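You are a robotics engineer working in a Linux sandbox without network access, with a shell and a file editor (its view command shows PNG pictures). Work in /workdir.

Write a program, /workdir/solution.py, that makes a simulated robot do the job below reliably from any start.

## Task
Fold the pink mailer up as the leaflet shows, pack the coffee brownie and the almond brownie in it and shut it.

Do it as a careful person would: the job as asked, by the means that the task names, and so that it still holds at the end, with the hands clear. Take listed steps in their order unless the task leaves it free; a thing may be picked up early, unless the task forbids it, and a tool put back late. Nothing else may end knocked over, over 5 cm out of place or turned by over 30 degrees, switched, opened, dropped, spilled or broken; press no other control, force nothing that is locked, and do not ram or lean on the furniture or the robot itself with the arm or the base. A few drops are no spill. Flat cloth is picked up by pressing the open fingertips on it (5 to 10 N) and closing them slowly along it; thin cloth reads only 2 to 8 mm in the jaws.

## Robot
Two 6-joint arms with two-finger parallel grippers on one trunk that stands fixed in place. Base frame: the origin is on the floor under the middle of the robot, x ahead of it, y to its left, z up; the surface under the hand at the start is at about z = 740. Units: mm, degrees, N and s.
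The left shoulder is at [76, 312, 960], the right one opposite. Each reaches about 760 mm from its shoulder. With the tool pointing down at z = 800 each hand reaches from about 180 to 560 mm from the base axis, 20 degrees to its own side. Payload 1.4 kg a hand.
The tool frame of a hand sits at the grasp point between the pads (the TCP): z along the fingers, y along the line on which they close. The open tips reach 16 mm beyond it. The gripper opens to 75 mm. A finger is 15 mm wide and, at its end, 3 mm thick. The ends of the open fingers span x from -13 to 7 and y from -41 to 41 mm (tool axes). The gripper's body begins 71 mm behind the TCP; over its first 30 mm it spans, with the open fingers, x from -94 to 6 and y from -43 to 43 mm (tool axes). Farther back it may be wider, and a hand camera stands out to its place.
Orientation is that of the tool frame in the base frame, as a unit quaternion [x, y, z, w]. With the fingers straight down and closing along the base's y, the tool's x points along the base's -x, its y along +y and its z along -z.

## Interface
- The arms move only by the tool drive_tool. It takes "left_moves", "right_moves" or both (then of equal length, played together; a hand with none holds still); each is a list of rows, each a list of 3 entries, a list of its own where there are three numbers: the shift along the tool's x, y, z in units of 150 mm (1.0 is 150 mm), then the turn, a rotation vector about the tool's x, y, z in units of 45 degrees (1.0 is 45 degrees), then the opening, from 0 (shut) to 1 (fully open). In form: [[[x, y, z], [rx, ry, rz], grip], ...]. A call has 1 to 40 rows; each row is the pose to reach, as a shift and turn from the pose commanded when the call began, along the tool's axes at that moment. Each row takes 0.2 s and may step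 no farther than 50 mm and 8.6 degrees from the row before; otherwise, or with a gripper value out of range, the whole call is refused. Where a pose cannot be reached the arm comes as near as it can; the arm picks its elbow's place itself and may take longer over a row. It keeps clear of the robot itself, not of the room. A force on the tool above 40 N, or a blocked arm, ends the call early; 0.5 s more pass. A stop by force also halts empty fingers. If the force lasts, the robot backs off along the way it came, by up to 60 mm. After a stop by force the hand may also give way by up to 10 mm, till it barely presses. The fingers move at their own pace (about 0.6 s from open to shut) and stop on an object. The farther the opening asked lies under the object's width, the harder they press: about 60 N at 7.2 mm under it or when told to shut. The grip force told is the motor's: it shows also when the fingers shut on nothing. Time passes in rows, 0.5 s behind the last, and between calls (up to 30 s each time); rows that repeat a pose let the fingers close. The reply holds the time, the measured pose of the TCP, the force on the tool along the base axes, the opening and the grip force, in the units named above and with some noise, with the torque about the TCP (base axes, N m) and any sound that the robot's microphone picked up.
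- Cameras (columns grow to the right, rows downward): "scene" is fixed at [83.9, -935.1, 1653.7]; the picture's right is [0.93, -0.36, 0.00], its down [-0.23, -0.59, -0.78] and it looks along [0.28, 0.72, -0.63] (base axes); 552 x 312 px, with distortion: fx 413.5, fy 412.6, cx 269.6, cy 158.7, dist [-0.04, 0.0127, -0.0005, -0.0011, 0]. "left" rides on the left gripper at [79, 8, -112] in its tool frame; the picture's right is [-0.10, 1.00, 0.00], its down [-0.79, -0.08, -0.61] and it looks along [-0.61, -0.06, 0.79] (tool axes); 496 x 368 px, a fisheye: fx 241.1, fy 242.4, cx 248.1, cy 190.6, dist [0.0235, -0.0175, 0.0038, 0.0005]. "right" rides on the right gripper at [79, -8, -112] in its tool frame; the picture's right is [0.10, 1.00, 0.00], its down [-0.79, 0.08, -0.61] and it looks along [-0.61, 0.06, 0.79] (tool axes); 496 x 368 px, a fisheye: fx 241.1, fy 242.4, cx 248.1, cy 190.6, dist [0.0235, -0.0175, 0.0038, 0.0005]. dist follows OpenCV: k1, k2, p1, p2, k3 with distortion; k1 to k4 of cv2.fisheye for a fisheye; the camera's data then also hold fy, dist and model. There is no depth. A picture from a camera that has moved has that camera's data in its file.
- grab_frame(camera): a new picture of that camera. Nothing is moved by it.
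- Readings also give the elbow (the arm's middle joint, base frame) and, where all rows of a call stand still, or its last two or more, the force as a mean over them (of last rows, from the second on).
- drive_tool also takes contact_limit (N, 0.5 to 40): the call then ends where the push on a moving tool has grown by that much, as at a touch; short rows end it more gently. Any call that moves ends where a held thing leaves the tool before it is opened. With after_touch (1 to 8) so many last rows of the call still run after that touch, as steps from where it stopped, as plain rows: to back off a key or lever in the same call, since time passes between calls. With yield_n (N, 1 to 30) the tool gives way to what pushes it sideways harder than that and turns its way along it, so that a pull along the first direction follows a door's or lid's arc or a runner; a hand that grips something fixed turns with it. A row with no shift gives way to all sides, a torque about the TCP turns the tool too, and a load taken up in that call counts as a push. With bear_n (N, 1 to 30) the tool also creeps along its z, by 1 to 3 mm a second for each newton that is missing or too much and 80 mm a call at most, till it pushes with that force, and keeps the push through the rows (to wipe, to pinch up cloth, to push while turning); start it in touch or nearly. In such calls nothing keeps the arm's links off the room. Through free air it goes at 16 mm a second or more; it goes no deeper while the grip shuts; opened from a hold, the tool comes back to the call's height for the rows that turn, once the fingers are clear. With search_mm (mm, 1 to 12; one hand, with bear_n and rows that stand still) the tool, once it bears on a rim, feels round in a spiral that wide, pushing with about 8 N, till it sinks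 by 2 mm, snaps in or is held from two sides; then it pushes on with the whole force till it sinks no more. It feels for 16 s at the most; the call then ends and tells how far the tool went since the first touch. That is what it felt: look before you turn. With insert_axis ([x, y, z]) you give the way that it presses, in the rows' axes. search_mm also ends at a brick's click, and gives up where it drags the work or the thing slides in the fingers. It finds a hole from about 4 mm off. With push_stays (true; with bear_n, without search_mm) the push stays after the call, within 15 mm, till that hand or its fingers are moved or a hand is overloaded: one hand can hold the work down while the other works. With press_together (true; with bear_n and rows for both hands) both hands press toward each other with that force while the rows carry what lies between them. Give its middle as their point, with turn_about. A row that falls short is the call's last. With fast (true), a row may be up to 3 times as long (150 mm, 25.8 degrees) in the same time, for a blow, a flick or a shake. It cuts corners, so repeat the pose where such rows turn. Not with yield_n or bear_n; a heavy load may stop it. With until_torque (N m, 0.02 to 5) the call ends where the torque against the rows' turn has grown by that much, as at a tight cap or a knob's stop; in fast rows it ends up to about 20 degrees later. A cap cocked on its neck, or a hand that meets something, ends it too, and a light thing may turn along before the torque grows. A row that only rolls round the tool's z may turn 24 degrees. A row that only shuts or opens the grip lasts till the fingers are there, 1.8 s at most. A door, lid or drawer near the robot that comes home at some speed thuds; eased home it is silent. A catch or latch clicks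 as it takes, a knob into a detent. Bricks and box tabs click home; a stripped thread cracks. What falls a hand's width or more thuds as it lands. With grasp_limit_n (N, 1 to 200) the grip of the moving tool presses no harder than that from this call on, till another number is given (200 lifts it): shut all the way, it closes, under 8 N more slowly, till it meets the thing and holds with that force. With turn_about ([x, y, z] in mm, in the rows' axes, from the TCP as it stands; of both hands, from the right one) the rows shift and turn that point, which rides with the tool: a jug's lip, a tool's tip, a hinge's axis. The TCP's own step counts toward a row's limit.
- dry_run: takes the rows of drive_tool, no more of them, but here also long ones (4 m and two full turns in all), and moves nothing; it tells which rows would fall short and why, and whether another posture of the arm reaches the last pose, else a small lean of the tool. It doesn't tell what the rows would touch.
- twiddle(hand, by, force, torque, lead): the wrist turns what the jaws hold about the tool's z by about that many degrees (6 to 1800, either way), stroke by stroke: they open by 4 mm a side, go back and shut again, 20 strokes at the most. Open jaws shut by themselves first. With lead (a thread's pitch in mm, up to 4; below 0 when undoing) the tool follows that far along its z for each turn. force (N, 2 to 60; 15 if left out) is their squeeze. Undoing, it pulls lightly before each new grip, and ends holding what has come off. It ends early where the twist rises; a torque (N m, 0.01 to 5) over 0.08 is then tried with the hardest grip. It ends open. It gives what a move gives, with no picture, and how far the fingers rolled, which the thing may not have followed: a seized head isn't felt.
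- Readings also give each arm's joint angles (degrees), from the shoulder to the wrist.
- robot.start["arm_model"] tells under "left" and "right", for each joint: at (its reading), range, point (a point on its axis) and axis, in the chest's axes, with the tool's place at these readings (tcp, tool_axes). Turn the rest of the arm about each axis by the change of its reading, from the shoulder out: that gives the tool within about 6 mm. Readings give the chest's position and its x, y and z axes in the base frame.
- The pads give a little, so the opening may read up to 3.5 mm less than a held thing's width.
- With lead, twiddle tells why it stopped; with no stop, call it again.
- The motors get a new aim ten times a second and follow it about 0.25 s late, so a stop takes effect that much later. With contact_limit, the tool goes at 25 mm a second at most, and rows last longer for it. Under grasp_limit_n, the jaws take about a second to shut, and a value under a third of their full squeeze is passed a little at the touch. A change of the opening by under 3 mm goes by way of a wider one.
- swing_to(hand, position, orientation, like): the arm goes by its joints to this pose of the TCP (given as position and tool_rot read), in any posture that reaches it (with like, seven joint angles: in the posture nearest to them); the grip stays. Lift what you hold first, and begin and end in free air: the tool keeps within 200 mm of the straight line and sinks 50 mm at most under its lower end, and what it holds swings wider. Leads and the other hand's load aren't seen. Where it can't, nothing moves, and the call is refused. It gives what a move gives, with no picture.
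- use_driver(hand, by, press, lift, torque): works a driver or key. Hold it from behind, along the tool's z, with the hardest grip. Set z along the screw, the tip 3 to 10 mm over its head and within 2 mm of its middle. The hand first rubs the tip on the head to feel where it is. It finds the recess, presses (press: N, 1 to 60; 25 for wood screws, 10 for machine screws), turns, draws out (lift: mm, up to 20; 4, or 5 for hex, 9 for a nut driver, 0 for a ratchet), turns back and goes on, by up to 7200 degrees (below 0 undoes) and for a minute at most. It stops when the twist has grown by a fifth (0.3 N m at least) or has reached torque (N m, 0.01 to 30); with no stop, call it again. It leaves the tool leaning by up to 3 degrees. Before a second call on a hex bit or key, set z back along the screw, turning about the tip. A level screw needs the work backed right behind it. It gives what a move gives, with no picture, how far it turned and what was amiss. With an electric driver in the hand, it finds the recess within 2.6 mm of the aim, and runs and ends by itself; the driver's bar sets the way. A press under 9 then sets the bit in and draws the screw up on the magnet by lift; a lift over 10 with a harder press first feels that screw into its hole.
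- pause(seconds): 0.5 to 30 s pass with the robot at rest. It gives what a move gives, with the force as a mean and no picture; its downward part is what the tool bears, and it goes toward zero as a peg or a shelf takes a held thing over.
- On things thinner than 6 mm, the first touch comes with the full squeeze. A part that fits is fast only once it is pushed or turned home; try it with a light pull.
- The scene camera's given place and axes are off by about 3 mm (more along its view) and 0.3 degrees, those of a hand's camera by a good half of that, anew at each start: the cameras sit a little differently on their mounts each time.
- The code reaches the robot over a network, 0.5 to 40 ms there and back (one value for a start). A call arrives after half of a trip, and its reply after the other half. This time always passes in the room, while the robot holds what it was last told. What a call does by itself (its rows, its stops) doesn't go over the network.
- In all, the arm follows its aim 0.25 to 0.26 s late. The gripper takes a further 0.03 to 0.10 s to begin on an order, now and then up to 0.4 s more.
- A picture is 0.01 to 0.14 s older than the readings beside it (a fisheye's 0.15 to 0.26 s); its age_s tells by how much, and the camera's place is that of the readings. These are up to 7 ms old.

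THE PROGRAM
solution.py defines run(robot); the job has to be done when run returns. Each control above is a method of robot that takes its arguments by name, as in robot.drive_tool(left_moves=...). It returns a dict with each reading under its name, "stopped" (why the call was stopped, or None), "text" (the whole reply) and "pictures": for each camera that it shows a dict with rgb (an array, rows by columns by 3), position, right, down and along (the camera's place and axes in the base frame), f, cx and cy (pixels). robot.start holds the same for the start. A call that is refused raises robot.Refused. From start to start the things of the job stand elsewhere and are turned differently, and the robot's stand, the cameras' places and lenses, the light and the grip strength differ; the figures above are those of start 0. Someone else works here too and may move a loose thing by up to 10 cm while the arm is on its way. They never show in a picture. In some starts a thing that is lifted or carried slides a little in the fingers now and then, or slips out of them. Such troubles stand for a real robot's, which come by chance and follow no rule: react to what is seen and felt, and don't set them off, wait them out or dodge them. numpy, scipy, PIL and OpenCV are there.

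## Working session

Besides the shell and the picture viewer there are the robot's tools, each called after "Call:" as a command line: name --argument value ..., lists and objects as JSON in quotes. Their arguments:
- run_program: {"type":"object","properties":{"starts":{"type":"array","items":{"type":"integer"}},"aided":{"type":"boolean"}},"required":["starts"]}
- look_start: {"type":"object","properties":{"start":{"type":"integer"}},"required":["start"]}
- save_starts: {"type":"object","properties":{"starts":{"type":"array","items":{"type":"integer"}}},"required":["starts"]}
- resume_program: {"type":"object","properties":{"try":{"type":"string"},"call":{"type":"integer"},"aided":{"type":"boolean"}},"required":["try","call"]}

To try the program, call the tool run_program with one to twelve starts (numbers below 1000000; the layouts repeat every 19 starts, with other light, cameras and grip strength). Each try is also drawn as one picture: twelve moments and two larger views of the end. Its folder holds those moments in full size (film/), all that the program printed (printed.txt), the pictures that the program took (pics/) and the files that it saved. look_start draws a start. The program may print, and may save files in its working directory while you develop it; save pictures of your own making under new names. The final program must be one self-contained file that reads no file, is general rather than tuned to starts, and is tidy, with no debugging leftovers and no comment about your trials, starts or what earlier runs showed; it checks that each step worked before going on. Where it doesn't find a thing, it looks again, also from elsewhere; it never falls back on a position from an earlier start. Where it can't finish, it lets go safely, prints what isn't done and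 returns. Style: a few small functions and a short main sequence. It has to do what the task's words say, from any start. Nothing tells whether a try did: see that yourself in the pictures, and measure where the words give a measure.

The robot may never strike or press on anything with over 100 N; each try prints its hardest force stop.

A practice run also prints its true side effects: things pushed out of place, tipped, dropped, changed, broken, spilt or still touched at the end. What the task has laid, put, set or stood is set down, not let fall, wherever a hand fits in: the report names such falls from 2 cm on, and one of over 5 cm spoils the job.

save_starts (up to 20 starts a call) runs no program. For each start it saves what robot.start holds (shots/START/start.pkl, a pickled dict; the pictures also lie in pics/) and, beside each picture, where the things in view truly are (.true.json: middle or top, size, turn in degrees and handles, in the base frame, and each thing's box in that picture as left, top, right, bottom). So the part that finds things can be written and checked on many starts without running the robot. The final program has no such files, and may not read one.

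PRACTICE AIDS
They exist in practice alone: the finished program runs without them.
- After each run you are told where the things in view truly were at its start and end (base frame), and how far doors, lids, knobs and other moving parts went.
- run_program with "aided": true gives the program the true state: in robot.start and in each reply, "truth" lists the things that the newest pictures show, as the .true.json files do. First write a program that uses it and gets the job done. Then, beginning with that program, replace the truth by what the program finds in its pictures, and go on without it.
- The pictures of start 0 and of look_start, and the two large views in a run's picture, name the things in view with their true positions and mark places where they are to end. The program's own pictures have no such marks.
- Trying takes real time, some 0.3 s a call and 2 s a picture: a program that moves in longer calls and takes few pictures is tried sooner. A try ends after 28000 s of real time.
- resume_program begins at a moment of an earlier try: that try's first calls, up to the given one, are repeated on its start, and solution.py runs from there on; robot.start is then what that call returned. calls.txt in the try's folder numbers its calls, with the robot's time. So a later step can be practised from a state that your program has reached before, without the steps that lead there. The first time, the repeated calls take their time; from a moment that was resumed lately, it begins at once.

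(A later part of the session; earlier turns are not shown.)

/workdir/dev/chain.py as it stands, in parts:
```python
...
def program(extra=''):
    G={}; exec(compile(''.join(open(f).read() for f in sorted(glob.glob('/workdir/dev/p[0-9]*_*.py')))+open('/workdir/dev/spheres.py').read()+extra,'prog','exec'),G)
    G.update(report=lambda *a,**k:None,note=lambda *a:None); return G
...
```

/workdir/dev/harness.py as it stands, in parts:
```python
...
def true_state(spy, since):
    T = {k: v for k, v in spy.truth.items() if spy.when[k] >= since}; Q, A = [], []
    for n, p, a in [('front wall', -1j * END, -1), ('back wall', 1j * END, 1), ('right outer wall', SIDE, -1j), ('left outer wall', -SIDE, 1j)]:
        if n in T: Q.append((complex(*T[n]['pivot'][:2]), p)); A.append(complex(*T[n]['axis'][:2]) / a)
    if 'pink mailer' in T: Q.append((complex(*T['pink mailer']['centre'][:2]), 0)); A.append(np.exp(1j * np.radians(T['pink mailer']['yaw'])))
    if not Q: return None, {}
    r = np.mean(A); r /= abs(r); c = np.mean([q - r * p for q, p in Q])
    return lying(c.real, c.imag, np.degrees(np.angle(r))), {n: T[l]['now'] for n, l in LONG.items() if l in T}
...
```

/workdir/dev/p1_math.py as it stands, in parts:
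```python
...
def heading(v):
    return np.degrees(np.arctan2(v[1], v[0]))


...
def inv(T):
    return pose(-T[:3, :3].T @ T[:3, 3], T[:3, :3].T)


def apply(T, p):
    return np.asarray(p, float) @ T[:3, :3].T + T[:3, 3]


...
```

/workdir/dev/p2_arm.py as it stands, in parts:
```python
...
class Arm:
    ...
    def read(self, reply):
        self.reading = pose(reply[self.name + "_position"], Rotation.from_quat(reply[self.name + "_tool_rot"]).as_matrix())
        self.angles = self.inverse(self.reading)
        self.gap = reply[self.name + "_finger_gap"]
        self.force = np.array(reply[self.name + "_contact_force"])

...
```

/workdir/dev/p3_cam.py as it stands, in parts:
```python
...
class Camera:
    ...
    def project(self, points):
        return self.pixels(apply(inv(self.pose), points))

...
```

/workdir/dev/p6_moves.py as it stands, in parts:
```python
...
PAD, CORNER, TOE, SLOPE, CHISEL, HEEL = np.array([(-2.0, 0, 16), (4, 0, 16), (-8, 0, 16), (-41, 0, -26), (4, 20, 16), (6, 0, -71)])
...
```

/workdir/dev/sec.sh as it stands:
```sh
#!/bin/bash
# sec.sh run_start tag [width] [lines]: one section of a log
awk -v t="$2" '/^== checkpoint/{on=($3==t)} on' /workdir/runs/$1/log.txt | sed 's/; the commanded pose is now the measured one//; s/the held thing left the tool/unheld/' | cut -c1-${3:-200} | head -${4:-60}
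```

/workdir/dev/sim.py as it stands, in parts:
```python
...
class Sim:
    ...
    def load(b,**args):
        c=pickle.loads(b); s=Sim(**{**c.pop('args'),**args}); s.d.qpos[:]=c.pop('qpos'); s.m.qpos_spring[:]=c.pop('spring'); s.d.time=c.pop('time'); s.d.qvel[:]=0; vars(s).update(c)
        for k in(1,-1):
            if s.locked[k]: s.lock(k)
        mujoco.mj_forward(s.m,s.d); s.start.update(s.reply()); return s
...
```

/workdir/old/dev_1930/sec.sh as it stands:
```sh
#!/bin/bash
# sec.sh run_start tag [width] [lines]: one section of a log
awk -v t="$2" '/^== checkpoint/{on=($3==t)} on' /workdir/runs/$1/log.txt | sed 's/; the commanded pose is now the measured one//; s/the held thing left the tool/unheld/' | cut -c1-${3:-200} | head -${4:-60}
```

```bash
cd /workdir/runs; cut -c1-210 051_start13/log.txt | sed 's/; the commanded pose is now the measured one//' | head -72; tail -1 051_start13/log.txt
```

```text
#386 landed: F=68 B=45 Rfe=91 Rbe=83 Lfe=89 Lbe=77 box=434,0,-89,0 alm=388,-442,750,0 cof=322,466,750,129 | l tip(-100,81,63) off(-3,5,-3) F(0,-2,-4) g62 | r tip(96,-55,69) off(-2,5,2) F(1,-1,-5) g0
#388 squared: F=92 B=92 Rfe=89 Lbe=68 | l tip(-105,28,58) off(-8,1,1) F(4,0,-13) g62 | r tip(98,-28,59) off(1,0,2) F(-1,2,-13) g0
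#391 pressed:  | l tip(-105,-6,58) off(-8,-2,1) F(4,1,-23) g49 | r tip(169,-28,106) off(2,1,0) F(-1,0,-1) g0
#396 row 5: Ri=15 Lbe=70 | r tip(133,51,37) off(-1,-2,-5) F(1,0,1) g0
#398 row 10:  | r tip(123,31,40) off(0,-2,-2) F(0,0,0) g0
#400 row 15:  | r tip(108,21,39) off(0,-4,-3) F(0,1,0) g0
#402 row 20: Rbe=122 | r tip(80,23,43) off(-4,-1,1) F(1,-1,1) g0
#404 row 25: Rbe=168 | r tip(59,47,49) off(-3,8,8) F(1,-1,2) g0
#406 row 30: Rbe=172 box=435,0,-88,0 | r tip(57,51,49) off(-1,7,7) F(0,0,1) g0
#407 back ear top: 
#409 row 5: Rbe=118 | r tip(86,28,43) off(1,4,0) F(0,-1,1) g0
#411 row 10: Rbe=94 | r tip(111,34,44) off(1,8,1) F(1,-2,1) g0
#413 row 15:  | r tip(165,37,66) off(1,7,2) F(0,-2,0) g0
#415 row 20:  | r tip(181,35,71) off(2,5,0) F(0,-1,0) g0
#416 back ear free: 
#421 row 4: Ro=2 Rr=2 Ri=21 box=435,-1,-88,0 | r tip(210,21,12) off(0,-2,-3) F(0,0,1) g0
#423 row 8: Ro=21 Rr=7 Ri=31 | r tip(182,20,49) off(1,-3,-6) F(-1,1,2) g0
#425 row 12: Ro=59 Rr=10 Ri=39 | r tip(140,20,59) off(-4,-4,2) F(0,0,-1) g56
#427 row 16: Rw=-2 Ro=90 Ri=35 | r tip(99,24,64) off(-5,1,9) F(0,-1,-2) g50
#429 row 20: Rr=24 Ri=50 box=435,0,-88,0 | r tip(89,33,65) off(-1,10,15) F(-3,0,-3) g45
#431 row 24: Rfe=93 Rr=41 Ri=66 Lbe=74 box=438,1,-87,0 | r tip(83,37,58) off(-1,14,16) F(-2,-3,-3) g39
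  #432 STOPPED stopped in row 4 (right hand): the held thing left the tool @ roll_side:9
#434 row 28: B=90 Rfe=90 Rr=38 Ri=106 Lfe=91 Lbe=76 box=438,2,-86,0 | r tip(83,40,49) off(-2,17,19) F(-3,-1,-5) g25
  #435 STOPPED stopped in row 3 (right hand): the held thing left the tool @ roll_side:9
#437 row 32: B=88 Rbe=91 Ri=122 box=439,3,-86,0 | r tip(85,41,47) off(-4,18,23) F(-3,1,-8) g17
#438 rolled: 
  #439 STOPPED stopped in row 2 (right hand): the held thing left the tool @ lock_side:2
#442 rim 7 14 0: Rr=57 Lbe=78 | r tip(90,-36,71) off(-5,6,5) F(1,-2,-13) g9
#444 rim 10.2 25 -2: Rr=67 Ri=112 | r tip(90,-40,66) off(-6,2,0) F(2,-2,-22) g10
#447 rim 7 14 -3: F=83 B=83 Lfe=89 box=438,4,-87,0 | l tip(-146,-3,123) off(-1,1,2) F(1,0,-1) g48 | r tip(89,-38,70) off(-7,4,4) F(2,-2,-13) g9
#449 rim 10.2 27 -3: Rr=72 Ri=108 box=437,4,-86,0 | r tip(88,-42,65) off(-7,0,-1) F(3,-2,-24) g10
#451 rim 7 14 -6: box=437,4,-87,0 | r tip(87,-39,70) off(-8,4,4) F(2,-1,-13) g10
#453 rim 10.2 28 -6: Rr=76 Ri=105 box=436,5,-86,0 | r tip(87,-44,64) off(-9,-1,-2) F(4,-1,-25) g11
  #454 STOPPED stopped in row 5 (right hand): the held thing left the tool @ press_rim:3<lock_side:10
#456 rim 7 14 -3: box=433,4,-86,0 | l tip(-145,-2,126) off(0,2,5) F(1,0,-2) g48 | r tip(90,-41,69) off(-5,2,4) F(1,0,-15) g9
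  #457 STOPPED stopped in row 12 (right hand): the arm was blocked (hand on something outside); the commanded pose is now the @ press_rim:3<lock_side:13
  #458 t=861.9 ['heard: click, click'] @ press_rim:3<lock_side:10
#459 rim 7 14 -6: Rr=80 Ri=100 box=434,5,-86,0
#461 free: box=431,-6,-87,0 | r tip(91,-60,156) off(-5,2,1) F(2,-1,1) g34
#468 fit 0.98 0.4s true(429,-9,-87) err(-1.6,-2.7,-0.2) Rfe=90 Rbe=90 Ro=90 Rr=79[90] Ri=100[90] Lfe=89[85] Lbe=78[86] Li=15
== checkpoint sideright call 468 t=876.1
#475 rim 8 13 0: box=442,0,-91,0 | r tip(91,-41,68) off(-5,1,2) F(1,0,-13) g10
#479 row 5: Li=15 box=442,0,-90,0 | l tip(-134,56,44) off(0,2,2) F(0,0,0) g0
#481 row 10:  | l tip(-125,33,42) off(-1,-2,0) F(1,1,0) g0
#483 row 15:  | l tip(-109,23,43) off(-1,-2,0) F(1,1,-1) g0
#485 row 20:  | l tip(-79,26,49) off(5,1,7) F(1,1,-1) g0
#487 row 25:  | l tip(-58,55,62) off(4,14,20) F(4,4,-6) g0
#489 row 30:  | l tip(-57,62,63) off(2,17,20) F(4,4,-5) g0
#490 back ear top: 
#492 row 5:  | l tip(-84,28,51) off(0,5,8) F(3,2,-3) g0
#494 row 10: Lbe=64 | l tip(-109,32,48) off(0,6,5) F(1,0,-1) g0
#496 row 15: Lbe=61 | l tip(-165,33,67) off(-3,2,2) F(2,0,-1) g0
#498 row 20:  | l tip(-180,33,73) off(-3,3,1) F(1,0,-1) g0
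#499 back ear free: 
#506 row 4: Lo=3 Lr=3 Li=23 | l tip(-212,22,14) off(-2,-1,-2) F(1,1,0) g0
#508 row 8: Lo=16 Lr=12 Li=39 box=442,0,-90,1 | l tip(-186,23,51) off(-5,-1,-4) F(3,1,1) g0
#510 row 12: Rr=82 Lr=34 Li=55 box=447,-5,-93,1 | l tip(-158,31,53) off(-14,7,-4) F(9,2,-1) g56 | r tip(93,-40,68) off(-3,2,2) F(1,0,-13) g9
#512 row 16: Ri=98 Lr=62 Li=38 box=453,-16,-95,0 | l tip(-137,51,51) off(-33,28,-5) F(14,0,-3) g50 | r tip(100,-39,68) off(4,3,2) F(-2,0,-15) g10
#514 row 20: Lr=86 Li=33 box=452,-17,-95,0 | l tip(-128,45,46) off(-39,21,-5) F(16,4,-8) g45
#516 row 24: Lbe=77 Lo=35 Lr=92 Li=26 | l tip(-113,48,57) off(-29,24,14) F(15,6,-15) g40
#518 row 28: Lfe=95 Lbe=95 Lo=40 Lr=85 Li=36 | l tip(-65,54,74) off(19,30,42) F(5,6,-17) g24
#520 row 32:  | l tip(-75,58,68) off(15,34,44) F(5,5,-18) g17
#521 rolled: 
#524 rim 7 14 0: Rr=84 Lfe=92 Lbe=92 Lo=37 Lr=80 Li=42 | l tip(-79,-19,101) off(17,23,35) F(2,4,-32) g7
#526 rim 7 14 -3: B=85 Ri=96 Lfe=94 Lbe=94 | l tip(-76,-19,102) off(19,23,36) F(1,4,-31) g7
  #527 STOPPED stopped in row 11 (left hand): the arm was blocked @ press_rim:3<lock_side:13
#529 rim 7 14 -6: Lfe=80 Lbe=57 Lo=0 Lr=87 Li=45 box=453,-17,-95,0 | l tip(-95,-16,90) off(0,26,23) F(4,-3,-22) g9 | r tip(102,-36,72) off(0,1,0) F(0,0,0) g10
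  #530 STOPPED stopped in row 11 (left hand): the arm was blocked @ press_rim:3<lock_side:13
  #531 STOPPED stopped in row 11 (left hand): the arm was blocked @ press_rim:3<lock_side:10
#533 rim 7 14 -6: Lr=85 | l tip(-98,-17,89) off(-1,24,23) F(4,-2,-23) g10
  #534 STOPPED stopped in row 12 (left hand): the arm was blocked @ press_rim:3<lock_side:13
#536 rim 7 14 0:  | l tip(-100,-20,86) off(-6,23,19) F(5,-2,-23) g11 | r tip(103,-35,73) off(0,0,0) F(0,0,0) g9
wall 845 sim 1030.1
```

```bash
cd /workdir/dev; cat pics.py; cat > t6.py <<'EOF'
import pickle,sys,numpy as np,cv2
from chain import program
P=program()
def crops(run,ns,half=55,scale=4):
    S={s['n']:s for s in pickle.load(open(f'/workdir/runs/{run}/shots.pkl','rb'))}; out=[]
    for n in ns:
        s=S[n]; c=P['Camera'](s['pic']); x,y=np.int32(c.project(P['apply'](s['box'],[[0,10,60]]))[0])
        im=cv2.copyMakeBorder(s['pic']['rgb'],half,half,half,half,0)[y:y+2*half,x:x+2*half]
        im=cv2.resize(im,None,fx=scale,fy=scale,interpolation=cv2.INTER_CUBIC); cv2.putText(im,str(n),(4,16),0,.5,(255,255,0)); out.append(im)
    return np.hstack(out)
if __name__=='__main__':
    cv2.imwrite('/workdir/v/m.png',np.vstack([crops('051_start13',[483,485,487]),crops('050_start18',[429,431,433])])[...,::-1])
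EOF
python3 t6.py
```

```text
#!/usr/bin/env python3
"""pics.py run scale cols n1 n2 ... [crop=l,t,r,b]: montage of the program's pictures by call number"""
import sys; sys.path.insert(0,'/workdir/dev')
from util import *
S=pickle.load(open(sorted(glob.glob(f'/workdir/runs/{sys.argv[1]}*'))[0]+'/shots.pkl','rb')); crop=None; ims=[]
for a in sys.argv[4:]:
    if a.startswith('crop='): crop=list(map(int,a[5:].split(',')))
for a in sys.argv[4:]:
    if a.isdigit():
        s=min(S,key=lambda s:abs(s['n']-int(a))); im=s['pic']['rgb'][:,:,::-1].copy()
        if crop and s['cam']=='scene': im=im[crop[1]:crop[3],crop[0]:crop[2]].copy()
        cv2.putText(im,str(s['n']),(3,12),0,0.4,(0,255,255),1); ims.append(im)
mont(ims,float(sys.argv[2]),int(sys.argv[3]))
```

View /workdir/v/m.png

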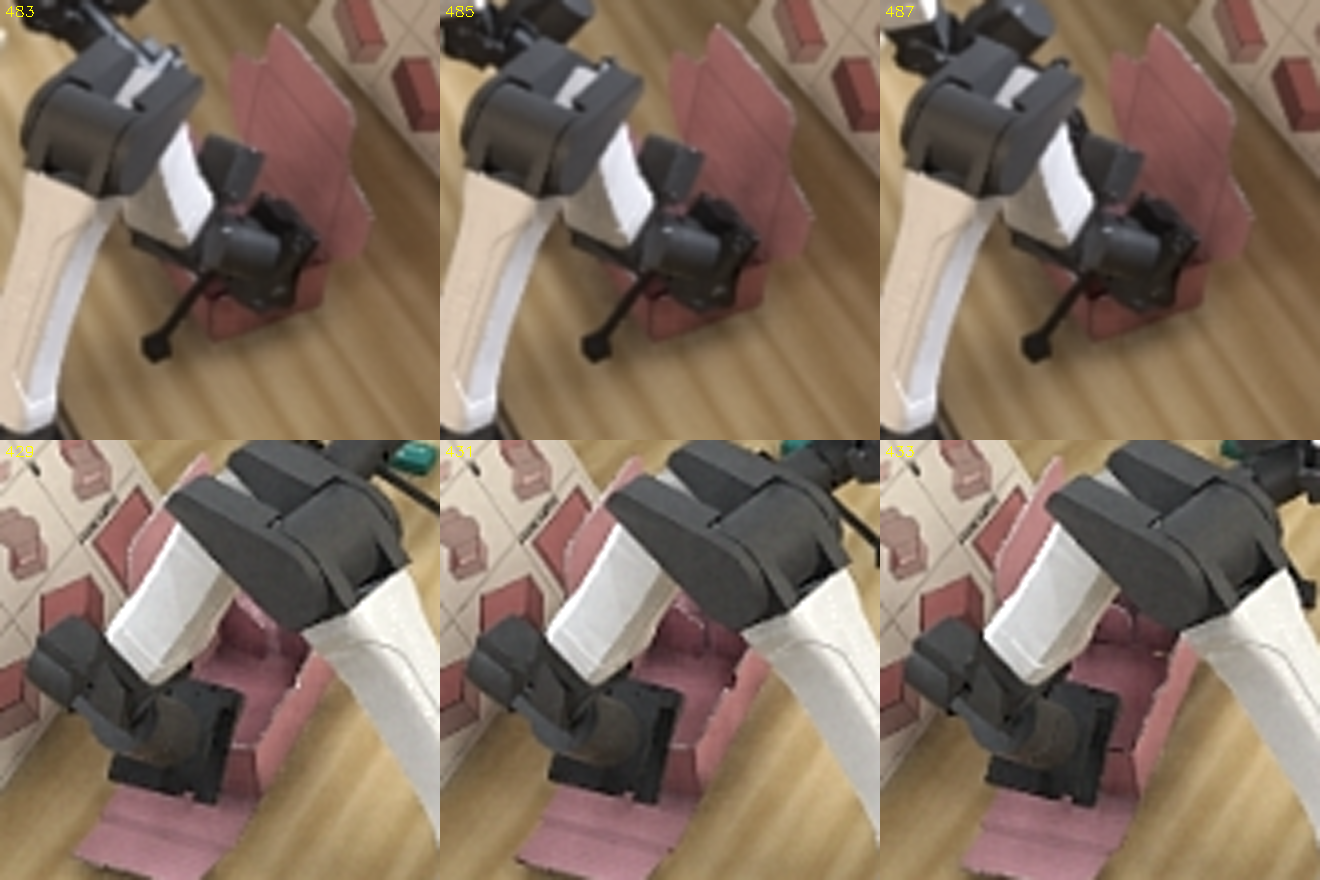

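```bash
cd /workdir/dev; python3 - <<'EOF'
import pickle
S={s['n']:s for s in pickle.load(open('/workdir/runs/051_start13/shots.pkl','rb'))}
for n in sorted(S):
    if 470<n<505: print(n,{k:round(v['now']) for k,v in S[n]['truth'].items() if k in('left back ear','left front ear','back wall','lid','front wall','left lid wing')})
S={s['n']:s for s in pickle.load(open('/workdir/runs/050_start18/shots.pkl','rb'))}
for n in sorted(S):
    if 415<n<442: print(n,{k:round(v['now'],1) for k,v in S[n]['truth'].items() if k in('right back ear','right front ear','back wall','lid','front wall','right lid wing','right outer wall')})
EOF
ls /workdir/runs/051_start13; cat /workdir/runs/051_start13/printed.txt | cut -c1-600 | tail -30
```

```text
475 {'back wall': 84, 'front wall': 84, 'lid': 0, 'left lid wing': 0, 'left back ear': 78, 'left front ear': 89}
479 {'left back ear': 78, 'left front ear': 89, 'left lid wing': 0, 'back wall': 84}
481 {'left back ear': 78, 'left front ear': 89, 'left lid wing': 0, 'back wall': 84}
483 {'left front ear': 89, 'left back ear': 78, 'left lid wing': 0, 'back wall': 84}
485 {'left front ear': 90, 'left back ear': 78, 'left lid wing': 0, 'back wall': 84, 'front wall': 84}
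487 {'left back ear': 78, 'left front ear': 89, 'back wall': 84, 'left lid wing': 0, 'lid': 0}
489 {'left back ear': 78, 'back wall': 84, 'left lid wing': 0, 'lid': 0, 'left front ear': 89}
490 {'left back ear': 78, 'back wall': 84, 'left lid wing': 0, 'lid': 0, 'left front ear': 89}
492 {'left front ear': 89, 'left back ear': 78, 'left lid wing': 0, 'back wall': 84}
494 {'left back ear': 64, 'left front ear': 89, 'left lid wing': 0, 'back wall': 84}
496 {'left back ear': 61, 'left front ear': 89, 'left lid wing': 0, 'back wall': 84}
498 {'left back ear': 61, 'back wall': 84, 'left front ear': 89}
499 {'left back ear': 61, 'back wall': 84, 'left front ear': 89}
416 {'front wall': 92.2, 'back wall': 92.2, 'right lid wing': 1.0, 'lid': -0.4, 'right outer wall': -0.0, 'right back ear': 103.7}
417 {'front wall': 92.2, 'back wall': 92.2, 'right lid wing': 1.0, 'lid': -0.4, 'right outer wall': -0.0, 'right back ear': 103.7}
427 {'front wall': 92.2, 'back wall': 92.2, 'right outer wall': 3.0, 'lid': -0.4, 'right front ear': 90.0}
429 {'right outer wall': 23.1, 'front wall': 92.2, 'back wall': 92.2, 'lid': -0.4, 'right front ear': 90.0, 'right back ear': 103.5}
431 {'right outer wall': 46.9, 'right front ear': 90.0, 'front wall': 92.2, 'back wall': 92.2, 'right back ear': 97.0, 'lid': -0.4, 'right lid wing': 1.1}
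433 {'right outer wall': 82.9, 'right front ear': 90.0, 'right back ear': 93.7, 'front wall': 92.2, 'back wall': 92.2, 'lid': -0.4, 'right lid wing': 1.1}
435 {'right outer wall': 83.0, 'right front ear': 90.0, 'right back ear': 93.7, 'front wall': 92.2, 'back wall': 92.2, 'lid': -0.6, 'right lid wing': 1.2}
437 {'right outer wall': 86.3, 'right front ear': 90.0, 'right back ear': 93.7, 'front wall': 92.2, 'back wall': 92.2, 'lid': -0.6}
439 {'right outer wall': 84.3, 'right back ear': 93.6, 'right front ear': 90.0, 'front wall': 92.2, 'back wall': 92.2, 'lid': -0.8}
441 {'right outer wall': 83.8, 'front wall': 92.2, 'right front ear': 90.0, 'back wall': 92.1, 'right back ear': 93.2, 'lid': -0.5}
calls.txt
ck_sideleft.pkl
ck_sideright.pkl
film
film.png
fits.pkl
log.txt
pics
printed.txt
shots.pkl
solution.py
```

```bash
cd /workdir/dev; cat > t7.py <<'EOF'
import pickle,sys,numpy as np
from chain import program
P=program(open('/workdir/dev/harness.py').read()); globals().update({k:P[k] for k in 'inv apply heading HEEL PAD lying true_state turn_of'.split()})
run=sys.argv[1]; F=pickle.load(open(f'/workdir/runs/{run}/fits.pkl','rb')); off=F[0]['off']
class S: pass
for s in pickle.load(open(f'/workdir/runs/{run}/shots.pkl','rb')):
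    if not int(sys.argv[2])<=s['n']<=int(sys.argv[3]): continue
    sp=S(); sp.truth=s['truth']; sp.when=dict.fromkeys(s['truth'],1); B,_=true_state(sp,0)
    if B is None: continue
    B=off@B; T=inv(B)@s['tools']['right'][0]; D=inv(s['box'])@B; T2=inv(s['box'])@s['tools']['right'][0]
    print(s['n'],'box moved',np.round([*D[:2,3],heading(D[:,0])],1),'| in true frame: pad',np.round(apply(T,PAD),1),'heel',np.round(apply(T,HEEL),1),'jaw yaw',round((heading(T[:,1])+90)%180-90,1),'| believed yaw',round((heading(T2[:,1])+90)%180-90,1),'gap',s['tools']['right'][1])
EOF
python3 t7.py 051_start13 438 500
```

```text
438 box moved [0.1 6.3 3. ] | in true frame: pad [87.1 30.3 46.7] heel [ 89.7 -43.9  92.7] jaw yaw -3.2 | believed yaw -0.2 gap 17.2
442 box moved [0.1 6.3 2.5] | in true frame: pad [90.6 25.4 21.2] heel [ 88.3 -46.4  70.9] jaw yaw -1.5 | believed yaw 1.0 gap 8.6
444 box moved [0.1 6.3 2.5] | in true frame: pad [90.8 19.5 13.8] heel [ 87.6 -50.6  65.9] jaw yaw -1.3 | believed yaw 1.2 gap 10.1
447 box moved [-1.2  5.8  2.3] | in true frame: pad [92.1 23.7 19.1] heel [ 88.3 -47.1  70.1] jaw yaw -1.6 | believed yaw 0.7 gap 9.0
449 box moved [-1.2  4.7  2.6] | in true frame: pad [91.3 18.6 12.3] heel [ 87.2 -51.1  64.7] jaw yaw -1.3 | believed yaw 1.2 gap 10.1
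451 box moved [-1.2  4.8  2.3] | in true frame: pad [92.  23.7 18.4] heel [ 86.8 -46.9  69.5] jaw yaw -1.8 | believed yaw 0.6 gap 9.8
453 box moved [-1.5  3.1  3. ] | in true frame: pad [91.7 18.6 11.8] heel [ 85.6 -51.1  64.1] jaw yaw -1.6 | believed yaw 1.4 gap 11.3
456 box moved [-1.2  1.1  3. ] | in true frame: pad [93.  23.8 17.3] heel [ 88.6 -46.6  68.9] jaw yaw -2.3 | believed yaw 0.7 gap 9.4
459 box moved [-2.2  1.3  3. ] | in true frame: pad [92.8 22.7 15.7] heel [ 87.2 -47.   68. ] jaw yaw -1.7 | believed yaw 1.3 gap 10.1
461 box moved [ 8.7 -1.3  2.3] | in true frame: pad [ 87.6   8.2 104.6] heel [ 80.3 -61.9 156.3] jaw yaw -2.0 | believed yaw 0.3 gap 34.3
466 box moved [ 8.9 -1.4  2.2] | in true frame: pad [135.7 -20.4 222.4] heel [190.5 -22.9 290.4] jaw yaw 87.8 | believed yaw -90.0 gap 0.0
468 box moved [ 8.9 -1.4  2.2] | in true frame: pad [135.7 -20.3 222.5] heel [190.5 -22.8 290.5] jaw yaw 87.8 | believed yaw -90.0 gap 0.0
475 box moved [-3.6 14.  -3.7] | in true frame: pad [92.  22.2 17.5] heel [ 97.7 -48.6  68.3] jaw yaw 3.7 | believed yaw 0.0 gap 9.8
479 box moved [-3.8 13.3 -3. ] | in true frame: pad [92.3 21.9 17.5] heel [ 96.9 -49.   68.3] jaw yaw 2.9 | believed yaw -0.1 gap 9.8
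481 box moved [-3.8 13.3 -3. ] | in true frame: pad [92.3 22.  17.5] heel [ 96.9 -48.9  68.3] jaw yaw 2.9 | believed yaw -0.1 gap 9.8
483 box moved [-3.8 13.3 -3. ] | in true frame: pad [92.3 22.  17.5] heel [ 96.9 -48.9  68.3] jaw yaw 2.9 | believed yaw -0.1 gap 9.8
485 box moved [-3.8 13.5 -3. ] | in true frame: pad [92.3 21.8 17.5] heel [ 96.9 -49.1  68.3] jaw yaw 2.9 | believed yaw -0.1 gap 9.8
487 box moved [-3.8 13.6 -3. ] | in true frame: pad [92.3 21.7 17.5] heel [ 96.9 -49.2  68.3] jaw yaw 2.9 | believed yaw -0.1 gap 9.4
489 box moved [-3.8 13.6 -3. ] | in true frame: pad [92.3 21.7 17.5] heel [ 96.9 -49.2  68.3] jaw yaw 2.9 | believed yaw -0.1 gap 9.4
490 box moved [-3.8 13.6 -3. ] | in true frame: pad [92.3 21.7 17.5] heel [ 96.9 -49.2  68.3] jaw yaw 2.9 | believed yaw -0.1 gap 9.4
492 box moved [-3.8 13.6 -3. ] | in true frame: pad [92.2 21.8 17.5] heel [ 96.8 -49.1  68.3] jaw yaw 2.9 | believed yaw -0.1 gap 9.4
494 box moved [-3.8 13.6 -3. ] | in true frame: pad [92.3 21.8 17.5] heel [ 96.9 -49.1  68.3] jaw yaw 2.9 | believed yaw -0.1 gap 9.4
496 box moved [-3.8 13.6 -3. ] | in true frame: pad [92.4 21.8 17.5] heel [ 96.9 -49.1  68.4] jaw yaw 2.8 | believed yaw -0.2 gap 9.4
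498 box moved [-3.8 13.6 -3. ] | in true frame: pad [92.4 21.8 17.5] heel [ 96.9 -49.1  68.4] jaw yaw 2.8 | believed yaw -0.2 gap 9.4
499 box moved [-3.8 13.6 -3. ] | in true frame: pad [92.4 21.8 17.5] heel [ 96.9 -49.1  68.4] jaw yaw 2.8 | believed yaw -0.2 gap 9.4
```

```bash
cd /workdir/dev; ./sec.sh 049_start5 raise_sides 170 90 | grep -v "unheld\|landed\|squared\|pressed\|ear " | cut -c1-170 | tail -42; ./sec.sh 049_start5 pack_both 200 30
```

```text
== checkpoint raise_sides call 466 t=894.3
#488 rolled:  | r tip(89,42,46) off(-2,17,21) F(-3,1,-7) g18
#490 rim 7 14 0:  | r tip(92,-32,71) off(-3,10,5) F(1,-4,-12) g9
#491 rim 10.2 25 -2:  | r tip(92,-36,65) off(-3,6,-1) F(2,-5,-20) g10
#493 rim 7 14 -3:  | l tip(-149,-2,118) off(-1,2,-2) F(0,-1,1) g48 | r tip(92,-33,70) off(-4,9,4) F(1,-4,-12) g9
#494 rim 10.2 27 -3:  | r tip(92,-38,63) off(-4,4,-3) F(3,-5,-21) g11
#495 rim 7 14 -6:  | r tip(90,-33,70) off(-6,9,4) F(2,-4,-11) g10
#496 rim 10.2 28 -6:  | r tip(90,-38,63) off(-6,4,-3) F(3,-5,-22) g11
#498 rim 7 14 -3:  | l tip(-148,-1,121) off(0,3,1) F(0,0,0) g48 | r tip(90,-35,70) off(-5,8,5) F(1,-3,-13) g9
  #499 STOPPED stopped in row 12 (right hand): the arm was blocked (hand on something outside); the commanded pose is now the @ press_rim:3<lock_side:13<raise_side:10
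#500 rim 7 14 -6: 
#501 rim 10.2 30 -6:  | r tip(89,-40,61) off(-7,2,-5) F(3,-4,-23) g11
#503 rim 7 14 0:  | r tip(91,-36,68) off(-4,8,4) F(1,-3,-12) g9
  #504 STOPPED stopped in row 11 (right hand): the arm was blocked (hand on something outside); the commanded pose is now the @ press_rim:3<lock_side:13<raise_side:10
  #504 t=990.7 ['heard: click, click'] @ press_rim:3<lock_side:13<raise_side:10
#505 rim 7 14 -3:  | r tip(88,-37,69) off(-7,4,2) F(2,-2,-12) g9
#506 free:  | r tip(98,-61,149) off(1,0,-6) F(1,-2,3) g34
#512 fit 0.97 0.3s true(428,-5,-92) err(-0.9,-0.1,0.6) Lid=-2[-6] Rfe=90 Rbe=90 Ro=90 Rr=79[90] Ri=100[90] Lfe=90[95] Lbe=79[85] Li=15
#518 rim 8 13 0: Rbe=90 Ro=90 Rr=79 Ri=100 Lbe=79 box=430,-10,-92,0 | r tip(90,-41,70) off(-5,1,4) F(1,1,-15) g10
#527 rolled:  | l tip(-69,52,69) off(20,28,45) F(4,8,-18) g17 | r tip(104,-38,70) off(8,4,4) F(-4,0,-16) g9
  #528 STOPPED stopped in row 6 (left hand): the arm was blocked @ lock_side:2<raise_side:10<raise_sides:2
#534 fit 0.97 0.6s true(445,-20,-103) err(-0.9,1.4,0.6) Lid=-2 Rfe=90 Rbe=90 Ro=90 Rr=84[90] Ri=96[90] Lfe=90[95] Lr=39[5] Li=24[60]
   SUPERVISED
#541 rim 8 13 0: Rr=84 Ri=96 Lr=39 Li=24 box=447,-25,-103,0 | r tip(92,-41,70) off(-4,1,4) F(0,1,-15) g9
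  #542 t=1083.0 ['left hand out of reach, approached as far as the arm can: row 13 (row 13: joint 4 at its end (1 is at the shoulder); short by 7.0 mm and 3.0 degrees)'] 
#557 rolled:  | l tip(-88,27,36) off(2,3,11) F(3,5,-9) g18 | r tip(95,-40,69) off(-1,2,3) F(-1,1,-15) g9
#559 rim 7 14 0:  | l tip(-91,-41,80) off(4,1,14) F(1,7,-24) g19 | r tip(96,-39,69) off(0,3,3) F(-1,0,-15) g9
#560 rim 7 14 -3: 
  #561 STOPPED stopped in row 9 (left hand): the force on the tool passed its limit at 40 N (the readings are from after the  @ press_rim:3<lock_side:13<raise_side:10
#562 rim 7 14 -6:  | l tip(-86,-37,77) off(10,4,11) F(-2,3,-19) g18 | r tip(100,-34,71) off(3,3,0) F(-1,-1,0) g9
  #563 STOPPED stopped in row 10 (left hand): the arm was blocked @ press_rim:3<lock_side:13<raise_side:10
  #564 t=1130.2 ['heard: click, click'] @ press_rim:3<lock_side:10<raise_side:10
#564 rim 7 14 -3:  | l tip(-87,-36,79) off(7,6,12) F(-1,3,-19) g10 | r tip(102,-33,72) off(1,1,0) F(0,0,0) g9
#565 free:  | l tip(-96,-62,145) off(0,-1,-10) F(-1,-4,6) g34 | r tip(107,-52,164) off(5,2,4) F(-2,1,-3) g34
#571 fit 0.97 0.3s true(459,-28,-108) err(-0.1,-0.5,0.7) Rfe=90 Rbe=90 Ro=90 Rr=86 Ri=93 Lfe=90 Lo=90 Lr=80[90]
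== checkpoint pack_both call 571 t=1141.5
#577 almond true (389,-447,750,180,0) err [ 2. -5.  0.] mark 0.39
#581 almond true (389,-447,750,180,0) err [ 1. -3.  0.] mark 0.37
#583 gripped:  | r tip(417,57,10) off(-2,1,1) F(0,0,-1) g40
#584 lifted: Rr=86 Ri=93 Lbe=90 Lo=90 Lr=80 Li=99 box=461,-33,-108,0 | r tip(417,58,26) off(-1,3,3) F(0,0,-1) g40
#590 down:  | r tip(2,28,16) off(2,-2,2) F(-1,1,-3) g40
#596 fit 0.98 0.2s true(459,-28,-108) err(0.0,-1.0,-0.3) Rbe=90 Ro=90 Rr=86 Ri=93 Lfe=90 Lo=90 Lr=80[90] Li=99[90]
#600 almond true (489,-46,753,-107,0) err [ 2.5  0.7 -1.5] mark 0.44
#605 coffee true (384,440,750,-180,0) err [-1.   2.   1.5] mark 0.28
#611 coffee true (384,440,750,-180,0) err [8. 1. 0.] mark 0.18
#613 gripped:  | l tip(-427,-221,9) off(2,-7,0) F(0,1,-1) g40
#614 lifted: F=84 B=84 alm=488,-46,752,-107 | l tip(-427,-220,26) off(1,-6,2) F(0,1,-1) g40
#622 down:  | l tip(-8,-25,12) off(-8,-7,-2) F(1,1,-2) g40
#628 fit 0.96 0.2s true(459,-28,-108) err(0.5,0.8,-0.0) Rfe=90 Rbe=90 Ro=90 Rr=86 Ri=93 Lfe=90 Lo=90 Lr=80[90]
#632 coffee true (441,-14,753,72,0) err [ 1.4  0.9 -0.5] mark 0.34
```

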